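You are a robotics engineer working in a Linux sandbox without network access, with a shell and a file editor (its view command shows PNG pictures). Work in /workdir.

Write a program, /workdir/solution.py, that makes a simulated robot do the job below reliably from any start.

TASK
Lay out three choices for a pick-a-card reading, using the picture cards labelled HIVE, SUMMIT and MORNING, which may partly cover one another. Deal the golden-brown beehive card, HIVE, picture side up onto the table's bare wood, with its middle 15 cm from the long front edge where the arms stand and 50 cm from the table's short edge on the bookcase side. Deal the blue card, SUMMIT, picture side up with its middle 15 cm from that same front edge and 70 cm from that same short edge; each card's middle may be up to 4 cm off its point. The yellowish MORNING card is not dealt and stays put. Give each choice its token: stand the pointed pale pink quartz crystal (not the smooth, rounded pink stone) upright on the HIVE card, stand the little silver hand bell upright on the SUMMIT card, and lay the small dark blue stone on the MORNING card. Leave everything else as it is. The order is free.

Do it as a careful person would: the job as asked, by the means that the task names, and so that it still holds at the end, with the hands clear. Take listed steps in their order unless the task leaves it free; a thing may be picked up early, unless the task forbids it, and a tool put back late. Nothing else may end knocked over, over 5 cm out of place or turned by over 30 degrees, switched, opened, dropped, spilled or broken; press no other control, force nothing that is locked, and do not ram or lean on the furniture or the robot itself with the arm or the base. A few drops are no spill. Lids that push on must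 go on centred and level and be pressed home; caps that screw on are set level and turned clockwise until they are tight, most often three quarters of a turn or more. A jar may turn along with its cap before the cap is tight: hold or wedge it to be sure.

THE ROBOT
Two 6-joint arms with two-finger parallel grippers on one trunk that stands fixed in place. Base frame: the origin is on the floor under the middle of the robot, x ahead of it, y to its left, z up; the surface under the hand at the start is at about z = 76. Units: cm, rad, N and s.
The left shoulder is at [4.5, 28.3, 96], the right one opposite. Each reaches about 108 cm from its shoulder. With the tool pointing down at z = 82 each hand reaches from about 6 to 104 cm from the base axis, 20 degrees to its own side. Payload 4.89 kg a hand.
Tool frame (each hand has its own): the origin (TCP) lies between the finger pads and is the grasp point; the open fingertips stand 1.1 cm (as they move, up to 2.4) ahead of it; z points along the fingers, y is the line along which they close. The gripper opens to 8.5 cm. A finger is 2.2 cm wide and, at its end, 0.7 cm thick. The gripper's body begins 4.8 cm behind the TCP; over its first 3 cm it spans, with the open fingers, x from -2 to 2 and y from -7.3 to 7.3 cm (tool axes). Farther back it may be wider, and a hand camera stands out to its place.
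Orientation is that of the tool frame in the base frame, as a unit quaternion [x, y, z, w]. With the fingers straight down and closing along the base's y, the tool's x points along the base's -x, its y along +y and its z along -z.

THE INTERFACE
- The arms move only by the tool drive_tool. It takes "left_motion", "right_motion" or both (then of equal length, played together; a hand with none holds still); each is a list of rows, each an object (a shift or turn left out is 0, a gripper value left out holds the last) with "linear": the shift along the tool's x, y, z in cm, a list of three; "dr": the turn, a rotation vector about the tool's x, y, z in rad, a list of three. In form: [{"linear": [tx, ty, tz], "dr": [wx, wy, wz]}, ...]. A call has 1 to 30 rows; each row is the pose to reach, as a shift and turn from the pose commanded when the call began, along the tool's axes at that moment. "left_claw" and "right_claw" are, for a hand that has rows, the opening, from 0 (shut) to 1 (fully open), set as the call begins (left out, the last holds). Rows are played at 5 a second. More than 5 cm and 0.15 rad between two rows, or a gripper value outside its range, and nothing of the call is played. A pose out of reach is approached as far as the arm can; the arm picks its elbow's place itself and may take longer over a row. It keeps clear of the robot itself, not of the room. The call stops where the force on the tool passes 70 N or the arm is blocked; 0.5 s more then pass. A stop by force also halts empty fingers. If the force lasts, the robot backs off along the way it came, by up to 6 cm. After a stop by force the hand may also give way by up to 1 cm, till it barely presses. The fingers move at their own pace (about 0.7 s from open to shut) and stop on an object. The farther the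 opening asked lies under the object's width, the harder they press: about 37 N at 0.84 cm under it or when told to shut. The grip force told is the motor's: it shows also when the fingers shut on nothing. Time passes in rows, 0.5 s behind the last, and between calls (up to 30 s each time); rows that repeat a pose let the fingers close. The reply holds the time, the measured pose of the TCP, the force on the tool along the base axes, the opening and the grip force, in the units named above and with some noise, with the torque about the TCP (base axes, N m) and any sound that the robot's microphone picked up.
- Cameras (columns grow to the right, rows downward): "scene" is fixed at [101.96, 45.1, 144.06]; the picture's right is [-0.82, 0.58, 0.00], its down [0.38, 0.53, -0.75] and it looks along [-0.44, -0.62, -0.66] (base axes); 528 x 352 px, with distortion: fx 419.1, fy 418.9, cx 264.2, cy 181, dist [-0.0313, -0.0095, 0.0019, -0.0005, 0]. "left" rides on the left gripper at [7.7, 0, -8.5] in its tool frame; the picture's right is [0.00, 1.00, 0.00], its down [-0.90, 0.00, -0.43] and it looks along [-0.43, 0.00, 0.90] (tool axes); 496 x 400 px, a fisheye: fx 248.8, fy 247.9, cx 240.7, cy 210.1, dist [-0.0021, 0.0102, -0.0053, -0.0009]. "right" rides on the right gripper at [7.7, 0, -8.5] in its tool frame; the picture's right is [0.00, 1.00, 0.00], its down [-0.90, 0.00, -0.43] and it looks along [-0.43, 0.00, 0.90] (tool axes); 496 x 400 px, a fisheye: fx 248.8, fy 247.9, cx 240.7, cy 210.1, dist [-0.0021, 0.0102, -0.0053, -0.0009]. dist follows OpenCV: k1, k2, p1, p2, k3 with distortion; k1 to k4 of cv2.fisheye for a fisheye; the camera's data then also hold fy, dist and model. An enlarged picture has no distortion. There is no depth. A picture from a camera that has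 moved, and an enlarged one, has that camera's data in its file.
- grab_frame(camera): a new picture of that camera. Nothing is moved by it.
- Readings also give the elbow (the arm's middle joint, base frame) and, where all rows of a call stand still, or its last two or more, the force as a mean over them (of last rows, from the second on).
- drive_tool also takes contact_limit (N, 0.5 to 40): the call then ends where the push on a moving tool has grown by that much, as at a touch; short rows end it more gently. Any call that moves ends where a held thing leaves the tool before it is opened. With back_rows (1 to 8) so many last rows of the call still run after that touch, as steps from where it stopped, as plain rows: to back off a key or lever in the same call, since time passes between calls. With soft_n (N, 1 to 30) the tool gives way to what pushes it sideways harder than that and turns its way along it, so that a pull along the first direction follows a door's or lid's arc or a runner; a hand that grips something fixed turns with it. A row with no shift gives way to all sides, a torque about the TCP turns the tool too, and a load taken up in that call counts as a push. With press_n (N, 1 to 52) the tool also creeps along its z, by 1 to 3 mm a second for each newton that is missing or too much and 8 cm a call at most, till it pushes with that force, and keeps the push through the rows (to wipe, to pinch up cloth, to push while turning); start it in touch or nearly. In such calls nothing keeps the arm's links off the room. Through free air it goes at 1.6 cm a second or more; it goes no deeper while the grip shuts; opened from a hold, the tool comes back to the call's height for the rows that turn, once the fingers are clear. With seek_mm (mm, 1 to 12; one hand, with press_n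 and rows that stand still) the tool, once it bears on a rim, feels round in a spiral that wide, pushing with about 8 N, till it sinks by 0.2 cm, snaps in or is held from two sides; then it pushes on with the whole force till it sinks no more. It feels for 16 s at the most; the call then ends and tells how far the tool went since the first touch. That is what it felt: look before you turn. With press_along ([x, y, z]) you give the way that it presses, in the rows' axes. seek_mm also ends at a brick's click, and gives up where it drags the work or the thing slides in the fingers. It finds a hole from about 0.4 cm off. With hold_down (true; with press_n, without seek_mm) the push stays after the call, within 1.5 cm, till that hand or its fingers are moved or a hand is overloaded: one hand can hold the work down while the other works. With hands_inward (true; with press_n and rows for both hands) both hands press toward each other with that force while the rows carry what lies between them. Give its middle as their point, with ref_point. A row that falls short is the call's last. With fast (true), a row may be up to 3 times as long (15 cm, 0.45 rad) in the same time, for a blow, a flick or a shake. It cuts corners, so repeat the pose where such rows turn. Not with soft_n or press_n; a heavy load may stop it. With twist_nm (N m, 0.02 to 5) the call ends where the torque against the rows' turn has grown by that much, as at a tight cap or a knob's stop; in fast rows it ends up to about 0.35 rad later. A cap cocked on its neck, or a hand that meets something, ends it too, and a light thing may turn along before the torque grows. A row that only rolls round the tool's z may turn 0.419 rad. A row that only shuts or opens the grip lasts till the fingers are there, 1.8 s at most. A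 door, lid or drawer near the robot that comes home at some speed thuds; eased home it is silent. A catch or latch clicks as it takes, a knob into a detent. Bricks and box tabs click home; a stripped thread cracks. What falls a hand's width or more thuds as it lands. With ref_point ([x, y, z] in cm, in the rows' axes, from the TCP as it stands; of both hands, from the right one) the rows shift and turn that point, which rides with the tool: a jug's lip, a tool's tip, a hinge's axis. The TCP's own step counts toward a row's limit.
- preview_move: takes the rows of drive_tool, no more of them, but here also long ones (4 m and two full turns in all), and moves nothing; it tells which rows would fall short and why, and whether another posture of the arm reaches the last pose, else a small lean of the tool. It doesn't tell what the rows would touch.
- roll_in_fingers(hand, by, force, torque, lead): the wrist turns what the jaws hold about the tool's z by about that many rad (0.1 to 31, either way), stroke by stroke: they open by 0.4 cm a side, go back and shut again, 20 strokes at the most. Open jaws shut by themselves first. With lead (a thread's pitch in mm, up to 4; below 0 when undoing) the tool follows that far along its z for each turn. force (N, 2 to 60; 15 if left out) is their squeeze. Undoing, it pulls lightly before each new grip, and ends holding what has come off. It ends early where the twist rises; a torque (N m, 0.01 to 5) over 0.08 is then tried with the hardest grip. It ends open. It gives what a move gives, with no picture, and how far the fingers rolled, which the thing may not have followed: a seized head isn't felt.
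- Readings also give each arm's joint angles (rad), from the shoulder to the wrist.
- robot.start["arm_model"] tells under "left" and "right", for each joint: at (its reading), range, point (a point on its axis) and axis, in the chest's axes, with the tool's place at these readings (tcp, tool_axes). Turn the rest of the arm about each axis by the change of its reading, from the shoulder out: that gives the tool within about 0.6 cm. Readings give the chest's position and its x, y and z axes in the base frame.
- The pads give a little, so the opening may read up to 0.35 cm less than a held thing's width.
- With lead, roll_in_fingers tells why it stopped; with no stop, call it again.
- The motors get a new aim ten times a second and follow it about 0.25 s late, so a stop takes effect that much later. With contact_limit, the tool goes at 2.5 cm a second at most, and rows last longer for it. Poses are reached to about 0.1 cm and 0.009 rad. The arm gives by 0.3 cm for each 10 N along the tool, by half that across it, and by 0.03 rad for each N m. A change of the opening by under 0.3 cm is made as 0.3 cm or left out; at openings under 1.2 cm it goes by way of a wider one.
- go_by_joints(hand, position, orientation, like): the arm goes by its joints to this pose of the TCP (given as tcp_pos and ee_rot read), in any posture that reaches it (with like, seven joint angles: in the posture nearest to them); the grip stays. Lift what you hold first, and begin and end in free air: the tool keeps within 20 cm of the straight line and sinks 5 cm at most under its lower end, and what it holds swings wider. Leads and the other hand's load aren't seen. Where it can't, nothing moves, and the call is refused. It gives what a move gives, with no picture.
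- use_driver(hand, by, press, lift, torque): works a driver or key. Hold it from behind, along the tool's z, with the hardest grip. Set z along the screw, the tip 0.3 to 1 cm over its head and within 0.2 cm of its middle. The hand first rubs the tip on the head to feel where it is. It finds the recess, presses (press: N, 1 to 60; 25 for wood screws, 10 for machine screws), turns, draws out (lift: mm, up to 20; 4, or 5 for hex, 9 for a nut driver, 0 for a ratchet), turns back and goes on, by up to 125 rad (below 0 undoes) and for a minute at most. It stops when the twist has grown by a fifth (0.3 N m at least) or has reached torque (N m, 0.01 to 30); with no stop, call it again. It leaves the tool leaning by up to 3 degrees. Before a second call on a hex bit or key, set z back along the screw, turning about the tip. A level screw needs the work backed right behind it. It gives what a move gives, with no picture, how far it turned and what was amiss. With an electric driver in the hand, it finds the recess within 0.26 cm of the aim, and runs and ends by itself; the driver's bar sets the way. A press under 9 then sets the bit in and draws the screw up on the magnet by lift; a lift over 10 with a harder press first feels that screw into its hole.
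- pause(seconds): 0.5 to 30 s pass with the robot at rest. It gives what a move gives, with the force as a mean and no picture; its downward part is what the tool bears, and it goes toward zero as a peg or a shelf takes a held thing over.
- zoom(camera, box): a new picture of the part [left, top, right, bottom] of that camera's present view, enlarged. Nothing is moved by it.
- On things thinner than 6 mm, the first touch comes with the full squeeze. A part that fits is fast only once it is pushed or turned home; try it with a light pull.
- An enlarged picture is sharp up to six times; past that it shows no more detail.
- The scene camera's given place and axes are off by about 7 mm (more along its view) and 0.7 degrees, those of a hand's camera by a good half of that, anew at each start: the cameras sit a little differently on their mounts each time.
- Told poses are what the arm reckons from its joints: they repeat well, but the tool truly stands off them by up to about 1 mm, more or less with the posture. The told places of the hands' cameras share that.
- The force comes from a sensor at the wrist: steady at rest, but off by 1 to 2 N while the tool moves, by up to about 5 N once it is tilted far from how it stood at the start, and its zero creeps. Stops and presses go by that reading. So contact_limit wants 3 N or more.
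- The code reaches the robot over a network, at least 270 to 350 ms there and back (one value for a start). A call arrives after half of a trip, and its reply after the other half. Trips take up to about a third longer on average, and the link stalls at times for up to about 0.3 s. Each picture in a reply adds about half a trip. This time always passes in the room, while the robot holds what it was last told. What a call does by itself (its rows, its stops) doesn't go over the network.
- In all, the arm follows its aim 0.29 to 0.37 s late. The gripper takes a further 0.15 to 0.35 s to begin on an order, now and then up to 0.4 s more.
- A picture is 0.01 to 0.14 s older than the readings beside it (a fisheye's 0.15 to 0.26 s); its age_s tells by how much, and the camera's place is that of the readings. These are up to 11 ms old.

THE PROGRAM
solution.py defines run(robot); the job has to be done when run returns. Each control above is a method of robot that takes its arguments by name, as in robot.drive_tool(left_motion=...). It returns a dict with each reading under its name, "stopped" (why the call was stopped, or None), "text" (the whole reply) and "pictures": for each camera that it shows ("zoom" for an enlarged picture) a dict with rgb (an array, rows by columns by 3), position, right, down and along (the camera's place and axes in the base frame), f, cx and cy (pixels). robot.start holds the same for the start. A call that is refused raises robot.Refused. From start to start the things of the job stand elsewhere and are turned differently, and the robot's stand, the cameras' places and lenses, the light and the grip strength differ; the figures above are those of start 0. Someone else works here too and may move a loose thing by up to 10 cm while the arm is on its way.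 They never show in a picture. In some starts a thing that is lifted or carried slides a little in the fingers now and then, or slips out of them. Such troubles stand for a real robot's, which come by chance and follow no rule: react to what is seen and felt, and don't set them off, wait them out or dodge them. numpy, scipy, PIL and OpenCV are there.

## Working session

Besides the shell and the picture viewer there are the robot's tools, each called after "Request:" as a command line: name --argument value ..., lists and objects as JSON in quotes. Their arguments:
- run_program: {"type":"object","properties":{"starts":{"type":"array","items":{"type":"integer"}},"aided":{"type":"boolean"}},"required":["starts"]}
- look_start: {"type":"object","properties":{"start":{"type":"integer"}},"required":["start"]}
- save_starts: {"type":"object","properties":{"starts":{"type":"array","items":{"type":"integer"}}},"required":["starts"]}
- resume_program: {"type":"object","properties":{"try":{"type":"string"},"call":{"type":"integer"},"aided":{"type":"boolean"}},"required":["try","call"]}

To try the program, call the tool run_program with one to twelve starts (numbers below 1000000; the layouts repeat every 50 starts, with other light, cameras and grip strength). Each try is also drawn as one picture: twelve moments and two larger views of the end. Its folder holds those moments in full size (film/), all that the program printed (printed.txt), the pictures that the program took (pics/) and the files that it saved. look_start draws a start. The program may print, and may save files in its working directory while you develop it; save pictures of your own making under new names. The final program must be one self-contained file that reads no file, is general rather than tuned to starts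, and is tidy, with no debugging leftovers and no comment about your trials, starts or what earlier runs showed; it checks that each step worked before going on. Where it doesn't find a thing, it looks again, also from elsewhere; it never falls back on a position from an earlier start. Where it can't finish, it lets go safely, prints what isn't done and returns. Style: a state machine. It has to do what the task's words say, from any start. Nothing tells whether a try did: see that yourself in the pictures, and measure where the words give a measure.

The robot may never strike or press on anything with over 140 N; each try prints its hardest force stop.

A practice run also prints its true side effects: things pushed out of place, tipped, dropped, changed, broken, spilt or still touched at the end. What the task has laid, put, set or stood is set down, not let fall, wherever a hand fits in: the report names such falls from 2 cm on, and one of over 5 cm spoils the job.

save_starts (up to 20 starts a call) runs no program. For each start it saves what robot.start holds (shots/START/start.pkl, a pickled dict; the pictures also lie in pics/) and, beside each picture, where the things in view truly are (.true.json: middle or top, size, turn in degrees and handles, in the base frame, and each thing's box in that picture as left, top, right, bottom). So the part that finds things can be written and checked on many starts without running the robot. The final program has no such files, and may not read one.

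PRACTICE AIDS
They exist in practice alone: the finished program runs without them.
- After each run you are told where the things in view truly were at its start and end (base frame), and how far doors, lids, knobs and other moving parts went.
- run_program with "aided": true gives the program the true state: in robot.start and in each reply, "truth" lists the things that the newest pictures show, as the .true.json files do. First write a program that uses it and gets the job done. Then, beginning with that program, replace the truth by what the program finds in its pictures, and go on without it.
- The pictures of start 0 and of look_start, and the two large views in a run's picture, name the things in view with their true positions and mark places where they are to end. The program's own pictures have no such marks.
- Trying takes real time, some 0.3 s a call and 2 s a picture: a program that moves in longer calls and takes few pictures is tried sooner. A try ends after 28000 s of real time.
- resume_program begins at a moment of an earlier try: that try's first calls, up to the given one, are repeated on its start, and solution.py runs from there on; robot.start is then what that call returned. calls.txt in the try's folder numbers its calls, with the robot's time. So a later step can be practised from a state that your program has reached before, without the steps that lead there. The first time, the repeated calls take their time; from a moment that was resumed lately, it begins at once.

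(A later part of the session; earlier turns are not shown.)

Request:
run_program --starts '[65,66,67,68,69,70,72,73,74,76,77,78]'

```text
start 65: the program ran to its end; ended at 675 s after 241 calls; force stops 0; side effects: none; picture: runs/025_start65/film.png
truly, at the start (base frame, cm): hive card middle [84.6, 8.1, 76.8], its own corners [[76.4, 10.7, 77.1], [79.2, 1.5, 76.3], [92.8, 5.5, 76.4], [90.0, 14.8, 77.1]], 100% lying open; bare table edge top [48.5, 0.0, 76.0], turned -90.0 degrees; summit card middle [85.9, 7.3, 76.6], its own corners [[79.9, 13.5, 77.2], [82.3, -0.5, 76.1], [91.9, 1.2, 76.1], [89.4, 15.1, 77.1]], 100% lying open; quartz crystal middle [83.7, -12.9, 77.5], turned -90.0 degrees; hand bell middle [90.1, -23.1, 78.8], turned -88.0 degrees; blue stone middle [47.9, -41.9, 76.8], turned -144.0 degrees; morning card middle [87.0, 5.1, 76.1], its own corners [[79.1, 8.6, 76.0], [80.9, -1.0, 76.1], [94.8, 1.6, 76.0], [93.1, 11.1, 76.0]], 100% lying open; purple stone middle [72.5, 41.0, 77.0], turned 145.0 degrees; shelter card middle [71.4, 41.1, 76.2], its own corners [[64.0, 45.5, 76.1], [64.6, 35.8, 76.1], [78.8, 36.7, 76.1], [78.2, 46.4, 76.1]], 100% lying open; rain card middle [71.5, 40.9, 76.1], its own corners [[64.1, 45.3, 76.1], [64.7, 35.6, 76.1], [78.9, 36.6, 76.1], [78.2, 46.3, 76.1]], 100% lying open; trust card middle [72.0, -42.6, 76.9], its own corners [[64.8, -37.9, 76.8], [65.0, -47.6, 76.8], [79.2, -47.3, 76.9], [79.0, -37.6, 76.9]], 100% lying open; moss card middle [72.0, -42.5, 76.8], its own corners [[64.8, -37.8, 76.8], [65.0, -47.5, 76.8], [79.2, -47.2, 76.8], [79.0, -37.5, 76.8]], 100% lying open; breeze card middle [72.0, -42.5, 76.8], its own corners [[64.7, -37.9, 76.7], [65.0, -47.6, 76.7],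 [79.2, -47.2, 76.7], [78.9, -37.5, 76.7]], 100% lying open; orchard card middle [72.0, -42.5, 76.7], its own corners [[64.8, -37.8, 76.7], [65.0, -47.5, 76.7], [79.2, -47.2, 76.7], [79.0, -37.5, 76.7]], 100% lying open; gate card middle [72.0, -42.5, 76.7], its own corners [[64.9, -37.8, 76.6], [65.0, -47.5, 76.6], [79.2, -47.3, 76.6], [79.1, -37.6, 76.6]], 100% lying open; nest card middle [72.0, -42.5, 76.5], its own corners [[64.8, -37.8, 76.5], [65.0, -47.5, 76.5], [79.2, -47.2, 76.5], [79.0, -37.5, 76.5]], 100% lying open
truly, at the end (base frame, cm): hive card middle [50.3, 19.8, 76.0], its own corners [[42.4, 23.3, 76.0], [44.2, 13.7, 76.0], [58.1, 16.3, 76.0], [56.4, 25.9, 76.0]], 100% lying open; bare table edge top [48.5, 0.0, 76.0], turned -90.0 degrees; summit card middle [50.2, -0.3, 76.0], its own corners [[43.2, 4.6, 76.0], [48.1, -8.7, 76.0], [57.2, -5.2, 76.0], [52.2, 8.0, 76.0]], 100% lying open; quartz crystal middle [50.3, 20.1, 77.6], turned -125.0 degrees; hand bell middle [50.1, -0.3, 78.8], turned -73.0 degrees; blue stone middle [86.9, 5.3, 76.9], turned -171.0 degrees; morning card middle [87.1, 4.9, 76.0], its own corners [[79.2, 8.5, 76.0], [80.9, -1.1, 76.1], [94.9, 1.4, 76.0], [93.2, 10.9, 76.0]], 100% lying open; renewal card middle [71.9, 54.9, 76.2], its own corners [[65.2, 60.3, 76.1], [64.5, 50.6, 76.1], [78.6, 49.5, 76.1], [79.4, 59.2, 76.1]], 100% lying open; bloom card middle [72.0, 54.9, 76.1], its own corners [[65.3, 60.3, 76.1], [64.5, 50.7, 76.1], [78.7, 49.5, 76.1], [79.5, 59.2, 76.1]], 100% lying open; pink stone middle [73.0, 54.9, 77.0], turned -74.0 degrees; marbled listen card middle [72.5, -56.5, 76.1], its own corners [[64.9, -52.4, 76.0], [65.9, -62.1, 76.0], [80.1, -60.6, 76.0], [79.0, -51.0, 76.0]], 100% lying open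; trust card middle [72.0, -42.6, 76.9], its own corners [[64.8, -37.9, 76.8], [65.0, -47.6, 76.8], [79.2, -47.3, 76.9], [79.0, -37.6, 76.9]], 100% lying open; moss card middle [72.0, -42.5, 76.8], its own corners [[64.8, -37.8, 76.8], [65.0, -47.5, 76.8], [79.2, -47.2, 76.8], [79.0, -37.5, 76.8]], 100% lying open; ember card middle [71.9, -42.5, 76.5], its own corners [[64.7, -37.8, 76.4], [64.9, -47.5, 76.4], [79.1, -47.2, 76.5], [78.9, -37.5, 76.4]], 100% lying open; shelter card middle [71.4, 41.1, 76.2], its own corners [[64.0, 45.5, 76.1], [64.6, 35.8, 76.1], [78.8, 36.7, 76.1], [78.2, 46.4, 76.1]], 100% lying open; purple stone middle [72.5, 41.0, 77.0], turned 145.0 degrees
truly, parts that move: lighter trigger slides from 0 (shut) to 9 (open) mm: -0 at the start, -0 to -0 on the way, -0 at the end
The reading is laid out.

start 66: the program ran to its end; ended at 789 s after 288 calls; force stops 0; side effects: none; picture: runs/025_start66/film.png
truly, at the start (base frame, cm): hive card middle [89.6, 8.1, 76.8], its own corners [[81.4, 10.7, 77.1], [84.2, 1.5, 76.3], [97.8, 5.5, 76.4], [95.0, 14.8, 77.1]], 100% lying open; bare table edge top [53.5, 0.0, 76.0], turned -90.0 degrees; summit card middle [90.9, 7.3, 76.6], its own corners [[84.9, 13.5, 77.2], [87.3, -0.5, 76.1], [96.9, 1.2, 76.1], [94.4, 15.1, 77.1]], 100% lying open; quartz crystal middle [73.9, -17.2, 77.5], turned -85.0 degrees; hand bell middle [101.1, -24.2, 78.8], turned 105.0 degrees; blue stone middle [56.8, 2.8, 76.8], turned -12.0 degrees; morning card middle [92.0, 5.1, 76.1], its own corners [[84.1, 8.6, 76.0], [85.9, -1.0, 76.1], [99.8, 1.6, 76.0], [98.1, 11.1, 76.0]], 100% lying open; purple stone middle [77.5, 41.0, 77.0], turned 145.0 degrees; shelter card middle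 [76.4, 41.1, 76.2], its own corners [[69.0, 45.5, 76.1], [69.6, 35.8, 76.1], [83.8, 36.7, 76.1], [83.2, 46.4, 76.1]], 100% lying open; rain card middle [76.5, 40.9, 76.1], its own corners [[69.1, 45.3, 76.1], [69.7, 35.6, 76.1], [83.9, 36.6, 76.1], [83.2, 46.3, 76.1]], 100% lying open; pink stone middle [78.0, 54.9, 77.0], turned -74.0 degrees; renewal card middle [76.9, 54.9, 76.2], its own corners [[70.2, 60.3, 76.1], [69.5, 50.6, 76.1], [83.6, 49.5, 76.1], [84.4, 59.2, 76.1]], 100% lying open; white tealight middle [92.5, 33.0, 76.7], turned -90.0 degrees; bottle cap middle [95.1, 21.4, 83.5], turned -70.0 degrees; mint oil bottle middle [95.1, 21.4, 80.0], turned -70.0 degrees; purple tealight middle [95.0, 47.5, 76.7], turned -90.0 degrees
truly, at the end (base frame, cm): hive card middle [55.3, 19.7, 76.0], its own corners [[48.4, 24.8, 76.0], [48.1, 15.1, 76.0], [62.2, 14.6, 76.0], [62.6, 24.3, 76.0]], 100% lying open; bare table edge top [53.5, 0.0, 76.0], turned -90.0 degrees; summit card middle [55.3, -0.2, 76.0], its own corners [[49.4, 6.0, 76.0], [51.8, -8.0, 76.0], [61.3, -6.4, 76.0], [58.9, 7.6, 76.0]], 100% lying open; quartz crystal middle [55.3, 19.6, 77.6], turned -108.0 degrees; hand bell middle [55.3, -0.1, 78.8], turned 80.0 degrees; blue stone middle [92.1, 5.0, 76.9], turned 11.0 degrees; morning card middle [92.0, 5.1, 76.0], its own corners [[84.1, 8.6, 76.0], [85.9, -0.9, 76.1], [99.8, 1.6, 76.0], [98.1, 11.1, 76.0]], 100% lying open; renewal card middle [76.9, 54.9, 76.2], its own corners [[70.2, 60.3, 76.1], [69.5, 50.6, 76.1], [83.6, 49.5, 76.1], [84.4, 59.2, 76.1]], 100% lying open; bloom card middle [77.0, 54.9, 76.1], its own corners [[70.3, 60.3, 76.1], [69.5, 50.7, 76.1], [83.7, 49.5, 76.1], [84.5, 59.2, 76.1]], 100% lying open; pink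 stone middle [78.0, 54.9, 77.0], turned -74.0 degrees; marbled listen card middle [77.5, -56.5, 76.1], its own corners [[69.9, -52.4, 76.0], [70.9, -62.1, 76.0], [85.1, -60.6, 76.0], [84.0, -51.0, 76.0]], 100% lying open
truly, parts that move: lighter trigger slides from 0 (shut) to 9 (open) mm: -0 at the start, -0 to -0 on the way, -0 at the end; card box lid turns from 0 (shut) to 105 (open) degrees: -0 at the start, -0 to -0 on the way, -0 at the end
CARRY_TOKEN: the hand bell slipped
CARRY_TOKEN: the hand bell slipped
The reading is laid out.

start 67: the program ran to its end; ended at 677 s after 241 calls; force stops 0; side effects: none; picture: runs/025_start67/film.png
truly, at the start (base frame, cm): hive card middle [89.6, 13.1, 76.8], its own corners [[81.4, 15.7, 77.1], [84.2, 6.5, 76.3], [97.8, 10.5, 76.4], [95.0, 19.8, 77.1]], 100% lying open; bare table edge top [53.5, 5.0, 76.0], turned -90.0 degrees; summit card middle [90.9, 12.3, 76.6], its own corners [[84.9, 18.5, 77.2], [87.3, 4.5, 76.1], [96.9, 6.2, 76.1], [94.4, 20.1, 77.1]], 100% lying open; quartz crystal middle [80.1, -9.5, 77.5], turned -77.0 degrees; hand bell middle [82.1, -17.7, 78.8], turned 46.0 degrees; blue stone middle [64.5, -24.1, 76.8], turned -83.0 degrees; morning card middle [92.0, 10.1, 76.1], its own corners [[84.1, 13.6, 76.0], [85.9, 4.0, 76.1], [99.8, 6.6, 76.0], [98.1, 16.1, 76.0]], 100% lying open; purple stone middle [77.5, 46.0, 77.0], turned 145.0 degrees; shelter card middle [76.4, 46.1, 76.2], its own corners [[69.0, 50.5, 76.1], [69.6, 40.8, 76.1], [83.8, 41.7, 76.1], [83.2, 51.4, 76.1]], 100% lying open; rain card middle [76.5, 45.9, 76.1], its own corners [[69.1, 50.3, 76.1], [69.7, 40.6, 76.1], [83.9, 41.6, 76.1], [83.2, 51.3, 76.1]], 100% lying open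; bottle cap middle [95.1, 26.4, 83.5], turned -70.0 degrees; pink stone middle [78.0, 59.9, 77.0], turned -74.0 degrees; renewal card middle [76.9, 59.9, 76.2], its own corners [[70.2, 65.3, 76.1], [69.5, 55.6, 76.1], [83.6, 54.5, 76.1], [84.4, 64.2, 76.1]], 100% lying open; white tealight middle [92.5, 38.0, 76.7], turned -90.0 degrees; bloom card middle [77.0, 59.9, 76.1], its own corners [[70.3, 65.3, 76.1], [69.6, 55.7, 76.1], [83.7, 54.5, 76.1], [84.5, 64.2, 76.1]], 100% lying open; mint oil bottle middle [95.1, 26.4, 80.0], turned -70.0 degrees
truly, at the end (base frame, cm): hive card middle [55.3, 24.8, 76.0], its own corners [[47.1, 27.4, 76.0], [49.9, 18.1, 76.0], [63.5, 22.2, 76.0], [60.7, 31.5, 76.0]], 100% lying open; bare table edge top [53.5, 5.0, 76.0], turned -90.0 degrees; summit card middle [55.2, 4.8, 76.0], its own corners [[47.8, 9.1, 76.0], [53.9, -3.7, 76.0], [62.6, 0.5, 76.0], [56.5, 13.3, 76.0]], 100% lying open; quartz crystal middle [55.3, 25.0, 77.6], turned -115.0 degrees; hand bell middle [55.2, 4.9, 78.8], turned 74.0 degrees; blue stone middle [92.3, 10.3, 76.9], turned -131.0 degrees; morning card middle [92.0, 10.1, 76.0], its own corners [[84.1, 13.7, 76.0], [85.8, 4.1, 76.1], [99.8, 6.6, 76.0], [98.1, 16.2, 76.0]], 100% lying open; renewal card middle [76.9, 59.9, 76.2], its own corners [[70.2, 65.3, 76.1], [69.5, 55.6, 76.1], [83.6, 54.5, 76.1], [84.4, 64.2, 76.1]], 100% lying open; bloom card middle [77.0, 59.9, 76.1], its own corners [[70.3, 65.3, 76.1], [69.6, 55.7, 76.1], [83.7, 54.5, 76.1], [84.5, 64.2, 76.1]], 100% lying open; pink stone middle [78.0, 59.9, 77.0], turned -74.0 degrees
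truly, parts that move: lighter trigger slides from 0 (shut) to 9 (open) mm: -0 at the start, -0 to -0 on the way, -0 at the end
The reading is laid out.

start 68: the program ran to its end; ended at 673 s after 242 calls; force stops 0; side effects: none; picture: runs/025_start68/film.png
truly, at the start (base frame, cm): hive card middle [84.6, 8.1, 76.8], its own corners [[76.4, 10.7, 77.1], [79.2, 1.5, 76.3], [92.8, 5.5, 76.4], [90.0, 14.8, 77.1]], 100% lying open; bare table edge top [48.5, 0.0, 76.0], turned -90.0 degrees; summit card middle [85.9, 7.3, 76.6], its own corners [[79.9, 13.5, 77.2], [82.3, -0.5, 76.1], [91.9, 1.2, 76.1], [89.4, 15.1, 77.1]], 100% lying open; quartz crystal middle [75.9, -15.0, 77.5], turned -173.0 degrees; hand bell middle [76.2, -28.1, 78.8], turned 178.0 degrees; blue stone middle [50.9, 1.5, 76.8], turned 0.0 degrees; morning card middle [87.0, 5.1, 76.1], its own corners [[79.1, 8.6, 76.0], [80.9, -1.0, 76.1], [94.8, 1.6, 76.0], [93.1, 11.1, 76.0]], 100% lying open; purple stone middle [72.5, 41.0, 77.0], turned 145.0 degrees; shelter card middle [71.4, 41.1, 76.2], its own corners [[64.0, 45.5, 76.1], [64.6, 35.8, 76.1], [78.8, 36.7, 76.1], [78.2, 46.4, 76.1]], 100% lying open; rain card middle [71.5, 40.9, 76.1], its own corners [[64.1, 45.3, 76.1], [64.7, 35.6, 76.1], [78.9, 36.6, 76.1], [78.2, 46.3, 76.1]], 100% lying open; bottle cap middle [90.1, 21.4, 83.5], turned -70.0 degrees; pink stone middle [73.0, 54.9, 77.0], turned -74.0 degrees; renewal card middle [71.9, 54.9, 76.2], its own corners [[65.2, 60.3, 76.1], [64.5, 50.6, 76.1], [78.6, 49.5, 76.1], [79.4, 59.2, 76.1]], 100% lying open; white tealight middle [87.5, 33.0, 76.7], turned -90.0 degrees; marbled begin card middle [71.4, -4.1, 76.1], its own corners [[65.5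, 2.1, 76.0], [63.4, -7.4, 76.0], [77.3, -10.4, 76.0], [79.3, -0.9, 76.1]], 100% lying open; trust card middle [72.0, -42.6, 76.9], its own corners [[64.8, -37.9, 76.8], [65.0, -47.6, 76.8], [79.2, -47.3, 76.9], [79.0, -37.6, 76.9]], 100% lying open
truly, at the end (base frame, cm): hive card middle [50.3, 19.9, 76.0], its own corners [[42.2, 22.9, 76.0], [44.5, 13.5, 76.0], [58.3, 16.8, 76.0], [56.0, 26.2, 76.0]], 100% lying open; bare table edge top [48.5, 0.0, 76.0], turned -90.0 degrees; summit card middle [50.2, -0.2, 76.0], its own corners [[42.1, 2.8, 76.0], [50.3, -8.8, 76.0], [58.2, -3.2, 76.0], [50.0, 8.4, 76.0]], 100% lying open; quartz crystal middle [50.5, 20.2, 77.6], turned -151.0 degrees; hand bell middle [50.2, 0.1, 78.8], turned -140.0 degrees; blue stone middle [87.0, 5.4, 76.9], turned 14.0 degrees; morning card middle [86.9, 5.3, 76.0], its own corners [[79.0, 8.8, 76.0], [80.8, -0.8, 76.1], [94.7, 1.8, 76.0], [93.0, 11.3, 76.0]], 100% lying open; renewal card middle [71.9, 54.9, 76.2], its own corners [[65.2, 60.3, 76.1], [64.5, 50.6, 76.1], [78.6, 49.5, 76.1], [79.4, 59.2, 76.1]], 100% lying open; bloom card middle [72.0, 54.9, 76.1], its own corners [[65.3, 60.3, 76.1], [64.5, 50.7, 76.1], [78.7, 49.5, 76.1], [79.5, 59.2, 76.1]], 100% lying open; pink stone middle [73.0, 54.9, 77.0], turned -74.0 degrees; marbled listen card middle [72.5, -56.5, 76.1], its own corners [[64.9, -52.4, 76.0], [65.9, -62.1, 76.0], [80.1, -60.6, 76.0], [79.0, -51.0, 76.0]], 100% lying open; trust card middle [72.0, -42.6, 76.9], its own corners [[64.8, -37.9, 76.8], [65.0, -47.6, 76.8], [79.2, -47.3, 76.9], [79.0, -37.6, 76.9]], 100% lying open; moss card middle [72.0, -42.5, 76.8], its own corners [[64.8, -37.8, 76.8], [65.0, -47.5, 76.8], [79.2, -47.2, 76.8], [79.0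, -37.5, 76.8]], 100% lying open; gate card middle [72.0, -42.5, 76.7], its own corners [[64.9, -37.8, 76.6], [65.0, -47.5, 76.6], [79.2, -47.3, 76.6], [79.1, -37.6, 76.6]], 100% lying open; nest card middle [72.0, -42.5, 76.5], its own corners [[64.8, -37.8, 76.5], [65.0, -47.5, 76.5], [79.2, -47.2, 76.5], [79.0, -37.5, 76.5]], 100% lying open; shelter card middle [71.4, 41.1, 76.2], its own corners [[64.0, 45.5, 76.1], [64.6, 35.8, 76.1], [78.8, 36.7, 76.1], [78.2, 46.4, 76.1]], 100% lying open
truly, parts that move: lighter trigger slides from 0 (shut) to 9 (open) mm: -0 at the start, -0 to -0 on the way, -0 at the end
The reading is laid out.

start 69: the program ran to its end; ended at 692 s after 241 calls; force stops 0; side effects: none; picture: runs/025_start69/film.png
truly, at the start (base frame, cm): hive card middle [89.6, 13.1, 76.8], its own corners [[81.4, 15.7, 77.1], [84.2, 6.5, 76.3], [97.8, 10.5, 76.4], [95.0, 19.8, 77.1]], 100% lying open; bare table edge top [53.5, 5.0, 76.0], turned -90.0 degrees; summit card middle [90.9, 12.3, 76.6], its own corners [[84.9, 18.5, 77.2], [87.3, 4.5, 76.1], [96.9, 6.2, 76.1], [94.4, 20.1, 77.1]], 100% lying open; quartz crystal middle [88.0, -21.9, 77.5], turned -113.0 degrees; hand bell middle [80.7, -26.8, 78.8], turned -173.0 degrees; blue stone middle [58.1, -0.5, 76.8], turned 86.0 degrees; morning card middle [92.0, 10.1, 76.1], its own corners [[84.1, 13.6, 76.0], [85.9, 4.0, 76.1], [99.8, 6.6, 76.0], [98.1, 16.1, 76.0]], 100% lying open; purple stone middle [77.5, 46.0, 77.0], turned 145.0 degrees; shelter card middle [76.4, 46.1, 76.2], its own corners [[69.0, 50.5, 76.1], [69.6, 40.8, 76.1], [83.8, 41.7, 76.1], [83.2, 51.4, 76.1]], 100% lying open; rain card middle [76.5, 45.9, 76.1], its own corners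 [[69.1, 50.3, 76.1], [69.7, 40.6, 76.1], [83.9, 41.6, 76.1], [83.2, 51.3, 76.1]], 100% lying open; trust card middle [77.0, -37.6, 76.9], its own corners [[69.8, -32.9, 76.8], [70.0, -42.6, 76.8], [84.2, -42.3, 76.9], [84.0, -32.6, 76.9]], 100% lying open; moss card middle [77.0, -37.5, 76.8], its own corners [[69.8, -32.8, 76.8], [70.0, -42.5, 76.8], [84.2, -42.2, 76.8], [84.0, -32.5, 76.8]], 100% lying open; breeze card middle [77.0, -37.5, 76.8], its own corners [[69.7, -32.9, 76.7], [70.0, -42.6, 76.7], [84.2, -42.2, 76.7], [83.9, -32.5, 76.7]], 100% lying open; orchard card middle [77.0, -37.5, 76.7], its own corners [[69.8, -32.8, 76.7], [70.0, -42.5, 76.7], [84.2, -42.2, 76.7], [84.0, -32.5, 76.7]], 100% lying open; ember card middle [76.9, -37.5, 76.5], its own corners [[69.7, -32.8, 76.4], [69.9, -42.5, 76.4], [84.1, -42.2, 76.5], [83.9, -32.5, 76.4]], 100% lying open; nest card middle [77.0, -37.5, 76.5], its own corners [[69.8, -32.8, 76.5], [70.0, -42.5, 76.5], [84.2, -42.2, 76.5], [84.0, -32.5, 76.5]], 100% lying open
truly, at the end (base frame, cm): hive card middle [55.2, 24.7, 76.0], its own corners [[47.3, 28.0, 76.0], [49.2, 18.5, 76.0], [63.1, 21.3, 76.0], [61.2, 30.9, 76.0]], 100% lying open; bare table edge top [53.5, 5.0, 76.0], turned -90.0 degrees; summit card middle [55.2, 4.7, 76.0], its own corners [[47.5, 8.7, 76.0], [54.3, -3.8, 76.0], [62.8, 0.8, 76.0], [56.1, 13.3, 76.0]], 100% lying open; quartz crystal middle [55.2, 24.5, 77.6], turned -147.0 degrees; hand bell middle [55.2, 4.9, 78.8], turned -81.0 degrees; blue stone middle [92.0, 10.2, 76.9], turned 42.0 degrees; morning card middle [92.0, 10.1, 76.0], its own corners [[84.1, 13.6, 76.0], [85.9, 4.0, 76.1], [99.9, 6.6, 76.0], [98.1, 16.1, 76.0]], 100% lying open; renewal card middle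 [76.9, 59.9, 76.2], its own corners [[70.2, 65.3, 76.1], [69.5, 55.6, 76.1], [83.6, 54.5, 76.1], [84.4, 64.2, 76.1]], 100% lying open; bloom card middle [77.0, 59.9, 76.1], its own corners [[70.3, 65.3, 76.1], [69.6, 55.7, 76.1], [83.7, 54.5, 76.1], [84.5, 64.2, 76.1]], 100% lying open; thaw card middle [77.0, 59.9, 76.0], its own corners [[70.3, 65.4, 76.0], [69.5, 55.7, 76.0], [83.7, 54.5, 76.0], [84.5, 64.2, 76.0]], 100% lying open; pink stone middle [78.0, 59.9, 77.0], turned -74.0 degrees
truly, parts that move: lighter trigger slides from 0 (shut) to 9 (open) mm: -0 at the start, -0 to -0 on the way, -0 at the end
The reading is laid out.

start 70: the program ran to its end; ended at 671 s after 243 calls; force stops 0; side effects: none; picture: runs/025_start70/film.png
truly, at the start (base frame, cm): hive card middle [84.6, 8.1, 76.8], its own corners [[76.4, 10.7, 77.1], [79.2, 1.5, 76.3], [92.8, 5.5, 76.4], [90.0, 14.8, 77.1]], 100% lying open; bare table edge top [48.5, 0.0, 76.0], turned -90.0 degrees; summit card middle [85.9, 7.3, 76.6], its own corners [[79.9, 13.5, 77.2], [82.3, -0.5, 76.1], [91.9, 1.2, 76.1], [89.4, 15.1, 77.1]], 100% lying open; quartz crystal middle [93.5, -27.9, 77.5], turned -111.0 degrees; hand bell middle [80.2, -24.7, 78.8], turned 126.0 degrees; blue stone middle [61.6, -35.2, 76.8], turned 128.0 degrees; morning card middle [87.0, 5.1, 76.1], its own corners [[79.1, 8.6, 76.0], [80.9, -1.0, 76.1], [94.8, 1.6, 76.0], [93.1, 11.1, 76.0]], 100% lying open; bottle cap middle [90.1, 21.4, 83.5], turned -70.0 degrees; purple stone middle [72.5, 41.0, 77.0], turned 145.0 degrees; rain card middle [71.5, 40.9, 76.1], its own corners [[64.1, 45.3, 76.1], [64.7, 35.6, 76.1], [78.9, 36.6, 76.1], [78.2, 46.3, 76.1]], 100% lying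 open; shelter card middle [71.4, 41.1, 76.2], its own corners [[64.0, 45.5, 76.1], [64.6, 35.8, 76.1], [78.8, 36.7, 76.1], [78.2, 46.4, 76.1]], 100% lying open; mint oil bottle middle [90.1, 21.4, 80.0], turned -70.0 degrees; bottle cap middle [92.2, 15.0, 83.5], turned -56.0 degrees; white tealight middle [87.5, 33.0, 76.7], turned -90.0 degrees; jasper chip middle [86.7, 19.7, 76.3], turned -70.0 degrees; trust card middle [72.0, -42.6, 76.9], its own corners [[64.8, -37.9, 76.8], [65.0, -47.6, 76.8], [79.2, -47.3, 76.9], [79.0, -37.6, 76.9]], 100% lying open
truly, at the end (base frame, cm): hive card middle [50.3, 19.7, 76.0], its own corners [[43.4, 24.7, 76.0], [43.1, 15.0, 76.0], [57.3, 14.6, 76.0], [57.6, 24.3, 76.0]], 100% lying open; bare table edge top [48.5, 0.0, 76.0], turned -90.0 degrees; summit card middle [50.4, -0.5, 76.0], its own corners [[42.6, 3.3, 76.0], [49.6, -9.1, 76.0], [58.1, -4.3, 76.0], [51.1, 8.1, 76.0]], 100% lying open; quartz crystal middle [50.1, 19.8, 77.6], turned 41.0 degrees; hand bell middle [50.3, -0.2, 78.8], turned 155.0 degrees; blue stone middle [86.9, 5.2, 76.9], turned -134.0 degrees; morning card middle [87.0, 5.2, 76.0], its own corners [[79.1, 8.7, 76.0], [80.8, -0.9, 76.1], [94.8, 1.6, 76.0], [93.1, 11.2, 76.0]], 100% lying open; renewal card middle [71.9, 54.9, 76.2], its own corners [[65.2, 60.3, 76.1], [64.5, 50.6, 76.1], [78.6, 49.5, 76.1], [79.4, 59.2, 76.1]], 100% lying open; bloom card middle [72.0, 54.9, 76.1], its own corners [[65.3, 60.3, 76.1], [64.5, 50.7, 76.1], [78.7, 49.5, 76.1], [79.5, 59.2, 76.1]], 100% lying open; pink stone middle [73.0, 54.9, 77.0], turned -74.0 degrees; thaw card middle [72.0, 54.9, 76.0], its own corners [[65.3, 60.4, 76.0], [64.5, 50.7, 76.0], [78.7, 49.5, 76.0], [79.5, 59.2, 76.0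]], 100% lying open; marbled listen card middle [72.5, -56.5, 76.1], its own corners [[64.9, -52.4, 76.0], [65.9, -62.1, 76.0], [80.1, -60.6, 76.0], [79.0, -51.0, 76.0]], 100% lying open; trust card middle [72.0, -42.6, 76.9], its own corners [[64.8, -37.9, 76.8], [65.0, -47.6, 76.8], [79.2, -47.3, 76.9], [79.0, -37.6, 76.9]], 100% lying open; moss card middle [72.0, -42.5, 76.8], its own corners [[64.8, -37.8, 76.8], [65.0, -47.5, 76.8], [79.2, -47.2, 76.8], [79.0, -37.5, 76.8]], 100% lying open; shelter card middle [71.4, 41.1, 76.2], its own corners [[64.0, 45.5, 76.1], [64.6, 35.8, 76.1], [78.8, 36.7, 76.1], [78.2, 46.4, 76.1]], 100% lying open; purple stone middle [72.5, 41.0, 77.0], turned 145.0 degrees
truly, parts that move: lighter trigger slides from 0 (shut) to 9 (open) mm: -0 at the start, -0 to -0 on the way, -0 at the end
The reading is laid out.

start 72: the program ran to its end; ended at 677 s after 244 calls; force stops 0; side effects: none; picture: runs/025_start72/film.png
truly, at the start (base frame, cm): hive card middle [79.6, 8.1, 76.8], its own corners [[71.4, 10.7, 77.1], [74.2, 1.5, 76.3], [87.8, 5.5, 76.4], [85.0, 14.8, 77.1]], 100% lying open; bare table edge top [43.5, 0.0, 76.0], turned -90.0 degrees; summit card middle [80.9, 7.3, 76.6], its own corners [[74.9, 13.5, 77.2], [77.3, -0.5, 76.1], [86.9, 1.2, 76.1], [84.4, 15.1, 77.1]], 100% lying open; quartz crystal middle [88.9, -28.0, 77.5], turned 83.0 degrees; hand bell middle [93.6, -31.5, 78.8], turned 120.0 degrees; blue stone middle [37.4, -5.7, 76.8], turned 53.0 degrees; morning card middle [82.0, 5.1, 76.1], its own corners [[74.1, 8.6, 76.0], [75.9, -1.0, 76.1], [89.8, 1.6, 76.0], [88.1, 11.1, 76.0]], 100% lying open; bottle cap middle [85.1, 21.4, 83.5], turned -70.0 degrees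; bottle cap middle [87.2, 15.0, 83.5], turned -56.0 degrees; white taper candle middle [93.7, 11.6, 93.8], turned -90.0 degrees; marbled begin card middle [66.4, -4.1, 76.1], its own corners [[60.5, 2.1, 76.0], [58.4, -7.4, 76.0], [72.3, -10.4, 76.0], [74.3, -0.9, 76.1]], 100% lying open; mint oil bottle middle [85.1, 21.4, 80.0], turned -70.0 degrees; jasper chip middle [81.7, 19.7, 76.3], turned -70.0 degrees; marbled breathe card middle [69.4, -2.7, 76.0], its own corners [[61.7, 1.1, 76.0], [63.1, -8.5, 76.0], [77.1, -6.5, 76.0], [75.7, 3.1, 76.0]], 100% lying open; green stone middle [82.7, 14.6, 76.4], turned -52.0 degrees; rosemary oil bottle middle [87.2, 15.0, 80.0], turned -56.0 degrees
truly, at the end (base frame, cm): hive card middle [44.3, 20.2, 76.0], its own corners [[37.0, 24.7, 76.0], [37.5, 15.0, 76.0], [51.6, 15.7, 76.0], [51.2, 25.3, 76.0]], 100% lying open; bare table edge top [43.5, 0.0, 76.0], turned -90.0 degrees; summit card middle [45.4, -0.2, 76.0], its own corners [[37.1, 1.9, 76.0], [46.5, -8.7, 76.0], [53.8, -2.3, 76.0], [44.4, 8.4, 76.0]], 100% lying open; quartz crystal middle [45.4, 19.8, 77.6], turned -150.0 degrees; hand bell middle [45.2, -0.3, 78.8], turned 179.0 degrees; blue stone middle [81.9, 5.1, 76.9], turned 33.0 degrees; morning card middle [82.0, 5.0, 76.0], its own corners [[74.1, 8.5, 76.0], [75.8, -1.1, 76.1], [89.8, 1.5, 76.0], [88.1, 11.0, 76.0]], 100% lying open; pink stone middle [68.0, 54.9, 77.0], turned -74.0 degrees; renewal card middle [66.9, 54.9, 76.2], its own corners [[60.2, 60.3, 76.1], [59.5, 50.6, 76.1], [73.6, 49.5, 76.1], [74.4, 59.2, 76.1]], 100% lying open; bloom card middle [67.0, 54.9, 76.1], its own corners [[60.3, 60.3, 76.1], [59.5, 50.7, 76.1], [73.7, 49.5, 76.1], [74.5, 59.2, 76.1]], 100% lying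 open; marbled listen card middle [67.5, -56.5, 76.1], its own corners [[59.9, -52.4, 76.0], [60.9, -62.1, 76.0], [75.1, -60.6, 76.0], [74.0, -50.9, 76.0]], 100% lying open; trust card middle [67.0, -42.6, 76.9], its own corners [[59.8, -37.9, 76.8], [60.0, -47.6, 76.8], [74.2, -47.3, 76.9], [74.0, -37.6, 76.9]], 100% lying open; moss card middle [67.0, -42.5, 76.8], its own corners [[59.8, -37.8, 76.8], [60.0, -47.5, 76.8], [74.2, -47.2, 76.8], [74.0, -37.5, 76.8]], 100% lying open; ember card middle [66.9, -42.5, 76.5], its own corners [[59.7, -37.8, 76.4], [59.9, -47.4, 76.4], [74.1, -47.2, 76.5], [73.9, -37.5, 76.4]], 100% lying open; purple stone middle [67.5, 41.0, 77.0], turned 145.0 degrees; shelter card middle [66.4, 41.1, 76.2], its own corners [[59.0, 45.5, 76.1], [59.6, 35.8, 76.1], [73.8, 36.7, 76.1], [73.2, 46.4, 76.1]], 100% lying open
truly, parts that move: lighter trigger slides from 0 (shut) to 9 (open) mm: -0 at the start, -0 to -0 on the way, -0 at the end
The reading is laid out.

start 73: the program ran to its end; ended at 905 s after 428 calls; force stops 0; side effects: quartz tipped; picture: runs/025_start73/film.png
truly, at the start (base frame, cm): hive card middle [84.6, 13.1, 76.8], its own corners [[76.4, 15.7, 77.1], [79.2, 6.5, 76.3], [92.8, 10.5, 76.4], [90.0, 19.8, 77.1]], 100% lying open; bare table edge top [48.5, 5.0, 76.0], turned -90.0 degrees; summit card middle [85.9, 12.3, 76.6], its own corners [[79.9, 18.5, 77.2], [82.3, 4.5, 76.1], [91.9, 6.2, 76.1], [89.4, 20.1, 77.1]], 100% lying open; quartz crystal middle [77.9, -14.2, 77.5], turned 62.0 degrees; hand bell middle [77.0, -28.2, 78.8], turned 169.0 degrees; blue stone middle [59.2, -11.4, 76.8], turned -57.0 degrees; morning card middle [87.0, 10.1, 76.1], its own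 corners [[79.1, 13.6, 76.0], [80.9, 4.0, 76.1], [94.8, 6.6, 76.0], [93.1, 16.1, 76.0]], 100% lying open; trust card middle [72.0, -37.6, 76.9], its own corners [[64.8, -32.9, 76.8], [65.0, -42.6, 76.8], [79.2, -42.3, 76.9], [79.0, -32.6, 76.9]], 100% lying open; moss card middle [72.0, -37.5, 76.8], its own corners [[64.8, -32.8, 76.8], [65.0, -42.5, 76.8], [79.2, -42.2, 76.8], [79.0, -32.5, 76.8]], 100% lying open; breeze card middle [72.0, -37.5, 76.8], its own corners [[64.7, -32.9, 76.7], [65.0, -42.6, 76.7], [79.2, -42.2, 76.7], [78.9, -32.5, 76.7]], 100% lying open; orchard card middle [72.0, -37.5, 76.7], its own corners [[64.8, -32.8, 76.7], [65.0, -42.5, 76.7], [79.2, -42.2, 76.7], [79.0, -32.5, 76.7]], 100% lying open; gate card middle [72.0, -37.5, 76.7], its own corners [[64.9, -32.8, 76.6], [65.0, -42.5, 76.6], [79.2, -42.3, 76.6], [79.1, -32.6, 76.6]], 100% lying open; nest card middle [72.0, -37.5, 76.5], its own corners [[64.8, -32.8, 76.5], [65.0, -42.5, 76.5], [79.2, -42.2, 76.5], [79.0, -32.5, 76.5]], 100% lying open; ember card middle [71.9, -37.5, 76.5], its own corners [[64.7, -32.8, 76.4], [64.9, -42.5, 76.4], [79.1, -42.2, 76.5], [78.9, -32.5, 76.4]], 100% lying open; path card middle [72.0, -37.6, 76.3], its own corners [[64.8, -32.9, 76.3], [65.1, -42.6, 76.3], [79.3, -42.2, 76.3], [79.0, -32.5, 76.3]], 100% lying open; frost card middle [72.0, -37.5, 76.3], its own corners [[64.8, -32.7, 76.2], [65.0, -42.4, 76.2], [79.2, -42.2, 76.2], [79.0, -32.5, 76.2]], 100% lying open
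truly, at the end (base frame, cm): hive card middle [50.4, 24.7, 76.1], its own corners [[43.6, 29.9, 76.0], [43.1, 20.3, 76.0], [57.3, 19.5, 76.0], [57.8, 29.2, 76.0]], 100% lying open; bare table edge top [48.5, 5.0, 76.0], turned -90.0 degrees; summit card middle [50.4, 4.7, 76.0], its own corners [[43.2, 9.4, 76.0], [48.7, -3.7, 76.0], [57.6, 0.1, 76.0], [52.1, 13.2, 76.0]], 100% lying open; quartz crystal middle [47.9, -19.8, 76.8], turned -49.0 degrees; hand bell middle [50.4, 4.9, 78.8], turned -76.0 degrees; blue stone middle [87.0, 10.1, 76.9], turned 16.0 degrees; morning card middle [86.6, 10.8, 76.0], its own corners [[78.7, 14.1, 76.0], [80.6, 4.6, 76.1], [94.6, 7.4, 76.0], [92.7, 16.9, 76.0]], 100% lying open; renewal card middle [71.9, 59.9, 76.2], its own corners [[65.2, 65.3, 76.1], [64.5, 55.6, 76.1], [78.6, 54.5, 76.1], [79.4, 64.2, 76.1]], 100% lying open; pink stone middle [73.0, 59.9, 77.0], turned -74.0 degrees; shelter card middle [71.4, 46.1, 76.2], its own corners [[64.0, 50.5, 76.1], [64.6, 40.8, 76.1], [78.8, 41.7, 76.1], [78.2, 51.4, 76.1]], 100% lying open; purple stone middle [72.5, 46.0, 77.0], turned 145.0 degrees; rain card middle [71.5, 45.9, 76.1], its own corners [[64.1, 50.3, 76.1], [64.7, 40.6, 76.1], [78.9, 41.6, 76.1], [78.2, 51.3, 76.1]], 100% lying open
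truly, parts that move: lighter trigger slides from 0 (shut) to 9 (open) mm: -0 at the start, -0 to -0 on the way, -0 at the end
(out of reach)
CHECK: the right hand did not arrive (out of reach)
While withdrawing: the right hand did not arrive (out of reach)
CHECK: the right hand did not arrive (out of reach)
While withdrawing: the right hand did not arrive (out of reach)
CHECK: the right hand did not arrive (out of reach)
While withdrawing: the right hand did not arrive (out of reach)
CHECK: the right hand did not arrive (out of reach)
While withdrawing: the right hand did not arrive (out of reach)
CHECK: the right hand did not arrive (out of reach)
While withdrawing: the right hand did not arrive (out of reach)
CHECK: the right hand did not arrive (out of reach)
While withdrawing: the right hand did not arrive (out of reach)
CHECK: the right hand did not arrive (out of reach)
While withdrawing: the right hand did not arrive (out of reach)
CHECK: the right hand did not arrive (out of reach)
While withdrawing: the right hand did not arrive (out of reach)
CHECK: the right hand did not arrive (out of reach)
While withdrawing: the right hand did not arrive (out of reach)
CHECK: the right hand did not arrive (out of reach)
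While withdrawing: the right hand did not arrive (out of reach)
CHECK: the right hand did not arrive (out of reach)
While withdrawing: the right hand did not arrive (out of reach)
CHECK: the right hand did not arrive (out of reach)
While withdrawing: the right hand did not arrive (out of reach)
CHECK: the right hand did not arrive (out of reach)
While withdrawing: the right hand did not arrive (out of reach)
CHECK: the right hand did not arrive (out of reach)
While withdrawing: the right hand did not arrive (out of reach)
CHECK: the right hand did not arrive (out of reach)
While withdrawing: the right hand did not arrive (out of reach)
CHECK: the right hand did not arrive (out of reach)
While withdrawing: the right hand did not arrive (out of reach)
CHECK: the right hand did not arrive (out of reach)
While withdrawing: the right hand did not arrive (out of reach)
CHECK: the right hand did not arrive (out of reach)
While withdrawing: the right hand did not arrive (out of reach)
While withdrawing: the right hand did not arrive (out of reach)
Not done: find the blue stone; find the quartz crystal; find the hand bell; draw the HIVE card onto the wood; draw the SUMMIT card onto the wood; put the blue stone on the MORNING card; deal the SUMMIT card to its point; deal the HIVE card to its point; put the hand bell on the SUMMIT card; put the quartz crystal on the HIVE card.

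start 74: the program ran to its end; ended at 688 s after 247 calls; force stops 0; side effects: none; picture: runs/025_start74/film.png
truly, at the start (base frame, cm): hive card middle [79.6, 8.1, 76.8], its own corners [[71.4, 10.7, 77.1], [74.2, 1.5, 76.3], [87.8, 5.5, 76.4], [85.0, 14.8, 77.1]], 100% lying open; bare table edge top [43.5, 0.0, 76.0], turned -90.0 degrees; summit card middle [80.9, 7.3, 76.6], its own corners [[74.9, 13.5, 77.2], [77.3, -0.5, 76.1], [86.9, 1.2, 76.1], [84.4, 15.1, 77.1]], 100% lying open; quartz crystal middle [73.3, -29.4, 77.5], turned -174.0 degrees; hand bell middle [68.5, -17.9, 78.8], turned -37.0 degrees; blue stone middle [51.6, -18.5, 76.8], turned -146.0 degrees; morning card middle [82.0, 5.1, 76.1], its own corners [[74.1, 8.6, 76.0], [75.9, -1.0, 76.1], [89.8, 1.6, 76.0], [88.1, 11.1, 76.0]], 100% lying open; trust card middle [67.0, -42.6, 76.9], its own corners [[59.8, -37.9, 76.8], [60.0, -47.6, 76.8], [74.2, -47.3, 76.9], [74.0, -37.6, 76.9]], 100% lying open; moss card middle [67.0, -42.5, 76.8], its own corners [[59.8, -37.8, 76.8], [60.0, -47.5, 76.8], [74.2, -47.2, 76.8], [74.0, -37.5, 76.8]], 100% lying open; breeze card middle [67.0, -42.5, 76.8], its own corners [[59.7, -37.9, 76.7], [60.0, -47.6, 76.7], [74.2, -47.2, 76.7], [73.9, -37.5, 76.7]], 100% lying open; orchard card middle [67.0, -42.5, 76.7], its own corners [[59.8, -37.8, 76.7], [60.0, -47.5, 76.7], [74.2, -47.2, 76.7], [74.0, -37.5, 76.7]], 100% lying open; gate card middle [67.0, -42.5, 76.7], its own corners [[59.9, -37.8, 76.6], [60.0, -47.5, 76.6], [74.2, -47.3, 76.6], [74.1, -37.6, 76.6]], 100% lying open; nest card middle [67.0, -42.5, 76.5], its own corners [[59.8, -37.8, 76.5], [60.0, -47.5, 76.5], [74.2, -47.2, 76.5], [74.0, -37.5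, 76.5]], 100% lying open; ember card middle [66.9, -42.5, 76.5], its own corners [[59.7, -37.8, 76.4], [59.9, -47.4, 76.4], [74.1, -47.2, 76.5], [73.9, -37.5, 76.4]], 100% lying open; frost card middle [67.0, -42.5, 76.3], its own corners [[59.8, -37.7, 76.2], [60.0, -47.4, 76.2], [74.2, -47.2, 76.2], [74.0, -37.5, 76.2]], 100% lying open; harvest card middle [67.0, -42.5, 76.1], its own corners [[59.8, -37.8, 76.1], [60.0, -47.5, 76.1], [74.2, -47.2, 76.1], [74.0, -37.5, 76.1]], 100% lying open
truly, at the end (base frame, cm): hive card middle [45.4, 19.7, 76.0], its own corners [[38.9, 25.3, 76.0], [37.8, 15.6, 76.0], [51.9, 14.1, 76.0], [53.0, 23.7, 76.0]], 100% lying open; bare table edge top [43.5, 0.0, 76.0], turned -90.0 degrees; summit card middle [45.3, -0.4, 76.0], its own corners [[38.4, 4.7, 76.0], [43.1, -8.7, 76.0], [52.3, -5.5, 76.0], [47.6, 7.9, 76.0]], 100% lying open; quartz crystal middle [45.1, 19.5, 77.6], turned -102.0 degrees; hand bell middle [45.2, -0.4, 78.8], turned -18.0 degrees; blue stone middle [81.9, 4.9, 76.9], turned -151.0 degrees; morning card middle [82.0, 5.1, 76.0], its own corners [[74.1, 8.6, 76.0], [75.8, -1.0, 76.1], [89.8, 1.6, 76.0], [88.1, 11.1, 76.0]], 100% lying open; pink stone middle [68.0, 54.9, 77.0], turned -74.0 degrees; renewal card middle [66.9, 54.9, 76.2], its own corners [[60.2, 60.3, 76.1], [59.5, 50.6, 76.1], [73.6, 49.5, 76.1], [74.4, 59.2, 76.1]], 100% lying open; bloom card middle [67.0, 54.9, 76.1], its own corners [[60.3, 60.3, 76.1], [59.5, 50.7, 76.1], [73.7, 49.5, 76.1], [74.5, 59.2, 76.1]], 100% lying open; marbled listen card middle [67.5, -56.5, 76.1], its own corners [[59.9, -52.4, 76.0], [60.9, -62.1, 76.0], [75.1, -60.6, 76.0], [74.0, -50.9, 76.0]], 100% lying open; trust card middle [67.0, -42.6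, 76.9], its own corners [[59.8, -37.9, 76.8], [60.0, -47.6, 76.8], [74.2, -47.3, 76.9], [74.0, -37.6, 76.9]], 100% lying open; moss card middle [67.0, -42.5, 76.8], its own corners [[59.8, -37.8, 76.8], [60.0, -47.5, 76.8], [74.2, -47.2, 76.8], [74.0, -37.5, 76.8]], 100% lying open; frost card middle [67.0, -42.5, 76.3], its own corners [[59.8, -37.7, 76.2], [60.0, -47.4, 76.2], [74.2, -47.2, 76.2], [74.0, -37.5, 76.2]], 100% lying open; purple stone middle [67.5, 41.0, 77.0], turned 145.0 degrees; shelter card middle [66.4, 41.1, 76.2], its own corners [[59.0, 45.5, 76.1], [59.6, 35.8, 76.1], [73.8, 36.7, 76.1], [73.2, 46.4, 76.1]], 100% lying open
truly, parts that move: lighter trigger slides from 0 (shut) to 9 (open) mm: -0 at the start, -0 to -0 on the way, -0 at the end
The reading is laid out.

start 76: the program ran to its end; ended at 849 s after 300 calls; force stops 0; side effects: none; picture: runs/025_start76/film.png
truly, at the start (base frame, cm): hive card middle [84.6, 3.1, 76.8], its own corners [[76.4, 5.7, 77.1], [79.2, -3.5, 76.3], [92.8, 0.5, 76.4], [90.0, 9.8, 77.1]], 100% lying open; bare table edge top [48.5, -5.0, 76.0], turned -90.0 degrees; summit card middle [85.9, 2.3, 76.6], its own corners [[79.9, 8.5, 77.2], [82.3, -5.5, 76.1], [91.9, -3.8, 76.1], [89.4, 10.1, 77.1]], 100% lying open; quartz crystal middle [89.8, -19.5, 77.5], turned 108.0 degrees; hand bell middle [84.8, -27.2, 78.8], turned -178.0 degrees; blue stone middle [61.9, -32.4, 76.8], turned -70.0 degrees; morning card middle [87.0, 0.1, 76.1], its own corners [[79.1, 3.6, 76.0], [80.9, -6.0, 76.1], [94.8, -3.4, 76.0], [93.1, 6.1, 76.0]], 100% lying open; purple stone middle [72.5, 36.0, 77.0], turned 145.0 degrees; rain card middle [71.5, 35.9, 76.1], its own corners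 [[64.1, 40.3, 76.1], [64.7, 30.6, 76.1], [78.9, 31.6, 76.1], [78.2, 41.3, 76.1]], 100% lying open; shelter card middle [71.4, 36.1, 76.2], its own corners [[64.0, 40.5, 76.1], [64.6, 30.8, 76.1], [78.8, 31.7, 76.1], [78.2, 41.4, 76.1]], 100% lying open; marbled begin card middle [71.4, -9.1, 76.1], its own corners [[65.5, -2.9, 76.0], [63.4, -12.4, 76.0], [77.3, -15.4, 76.0], [79.3, -5.9, 76.1]], 100% lying open; bottle cap middle [90.1, 16.4, 83.5], turned -70.0 degrees; marbled breathe card middle [74.4, -7.7, 76.0], its own corners [[66.7, -3.9, 76.0], [68.1, -13.5, 76.0], [82.1, -11.5, 76.0], [80.7, -1.9, 76.0]], 100% lying open; jasper chip middle [86.6, 14.7, 76.3], turned -70.0 degrees; mint oil bottle middle [90.1, 16.4, 80.0], turned -70.0 degrees; bottle cap middle [92.2, 10.0, 83.5], turned -56.0 degrees
truly, at the end (base frame, cm): hive card middle [50.1, 14.9, 76.0], its own corners [[41.8, 17.1, 76.0], [45.0, 8.0, 76.0], [58.4, 12.7, 76.0], [55.2, 21.9, 76.0]], 100% lying open; bare table edge top [48.5, -5.0, 76.0], turned -90.0 degrees; summit card middle [50.2, -5.2, 76.0], its own corners [[42.7, -0.9, 76.0], [48.9, -13.7, 76.0], [57.6, -9.4, 76.0], [51.5, 3.3, 76.0]], 100% lying open; quartz crystal middle [50.2, 14.7, 77.6], turned -144.0 degrees; hand bell middle [50.2, -5.3, 78.8], turned 6.0 degrees; blue stone middle [87.0, -0.1, 76.9], turned 10.0 degrees; morning card middle [87.0, 0.1, 76.0], its own corners [[79.1, 3.6, 76.0], [80.9, -5.9, 76.1], [94.8, -3.4, 76.0], [93.1, 6.1, 76.0]], 100% lying open; marbled listen card middle [72.5, -61.5, 76.1], its own corners [[64.9, -57.4, 76.0], [65.9, -67.1, 76.0], [80.1, -65.6, 76.0], [79.0, -56.0, 76.0]], 100% lying open; renewal card middle [71.9, 49.9, 76.2], its own corners [[65.2, 55.3,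 76.1], [64.5, 45.6, 76.1], [78.6, 44.5, 76.1], [79.4, 54.2, 76.1]], 100% lying open; trust card middle [72.0, -47.6, 76.9], its own corners [[64.8, -42.9, 76.8], [65.0, -52.6, 76.8], [79.2, -52.3, 76.9], [79.0, -42.6, 76.9]], 100% lying open; bloom card middle [72.0, 49.9, 76.1], its own corners [[65.3, 55.3, 76.1], [64.5, 45.7, 76.1], [78.7, 44.5, 76.1], [79.5, 54.2, 76.1]], 100% lying open; pink stone middle [73.0, 49.9, 77.0], turned -74.0 degrees; thaw card middle [72.0, 49.9, 76.0], its own corners [[65.3, 55.4, 76.0], [64.5, 45.7, 76.0], [78.7, 44.5, 76.0], [79.5, 54.2, 76.0]], 100% lying open; moss card middle [72.0, -47.5, 76.8], its own corners [[64.8, -42.8, 76.8], [65.0, -52.5, 76.8], [79.2, -52.2, 76.8], [79.0, -42.5, 76.8]], 100% lying open; nest card middle [72.0, -47.5, 76.5], its own corners [[64.8, -42.8, 76.5], [65.0, -52.5, 76.5], [79.2, -52.2, 76.5], [79.0, -42.5, 76.5]], 100% lying open
truly, parts that move: lighter trigger slides from 0 (shut) to 9 (open) mm: -0 at the start, -0 to -0 on the way, -0 at the end; card box lid turns from 0 (shut) to 105 (open) degrees: -0 at the start, -0 to -0 on the way, -0 at the end; bell clapper turns from -28 (shut) to 28 (open) degrees: -4.8 at the start, -4.8 to -4.8 on the way, -4.8 at the end
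CARRY_TOKEN: the hand bell slipped
The reading is laid out.

start 77: the program ran to its end; ended at 688 s after 248 calls; force stops 0; side effects: none; picture: runs/025_start77/film.png
truly, at the start (base frame, cm): hive card middle [84.6, 8.1, 76.8], its own corners [[76.4, 10.7, 77.1], [79.2, 1.5, 76.3], [92.8, 5.5, 76.4], [90.0, 14.8, 77.1]], 100% lying open; bare table edge top [48.5, 0.0, 76.0], turned -90.0 degrees; summit card middle [85.9, 7.3, 76.6], its own corners [[79.9, 13.5, 77.2], [82.3, -0.5, 76.1], [91.9, 1.2, 76.1], [89.4, 15.1, 77.1]], 100% lying open; quartz crystal middle [77.7, -12.9, 77.5], turned -66.0 degrees; hand bell middle [91.3, -30.3, 78.8], turned 109.0 degrees; blue stone middle [57.6, -14.1, 76.8], turned 103.0 degrees; morning card middle [87.0, 5.1, 76.1], its own corners [[79.1, 8.6, 76.0], [80.9, -1.0, 76.1], [94.8, 1.6, 76.0], [93.1, 11.1, 76.0]], 100% lying open; purple stone middle [72.5, 41.0, 77.0], turned 145.0 degrees; shelter card middle [71.4, 41.1, 76.2], its own corners [[64.0, 45.5, 76.1], [64.6, 35.8, 76.1], [78.8, 36.7, 76.1], [78.2, 46.4, 76.1]], 100% lying open; rain card middle [71.5, 40.9, 76.1], its own corners [[64.1, 45.3, 76.1], [64.7, 35.6, 76.1], [78.9, 36.6, 76.1], [78.2, 46.3, 76.1]], 100% lying open; bottle cap middle [90.1, 21.4, 83.5], turned -70.0 degrees; pink stone middle [73.0, 54.9, 77.0], turned -74.0 degrees; white tealight middle [87.5, 33.0, 76.7], turned -90.0 degrees; renewal card middle [71.9, 54.9, 76.2], its own corners [[65.2, 60.3, 76.1], [64.5, 50.6, 76.1], [78.6, 49.5, 76.1], [79.4, 59.2, 76.1]], 100% lying open; trust card middle [72.0, -42.6, 76.9], its own corners [[64.8, -37.9, 76.8], [65.0, -47.6, 76.8], [79.2, -47.3, 76.9], [79.0, -37.6, 76.9]], 100% lying open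; moss card middle [72.0, -42.5, 76.8], its own corners [[64.8, -37.8, 76.8], [65.0, -47.5, 76.8], [79.2, -47.2, 76.8], [79.0, -37.5, 76.8]], 100% lying open
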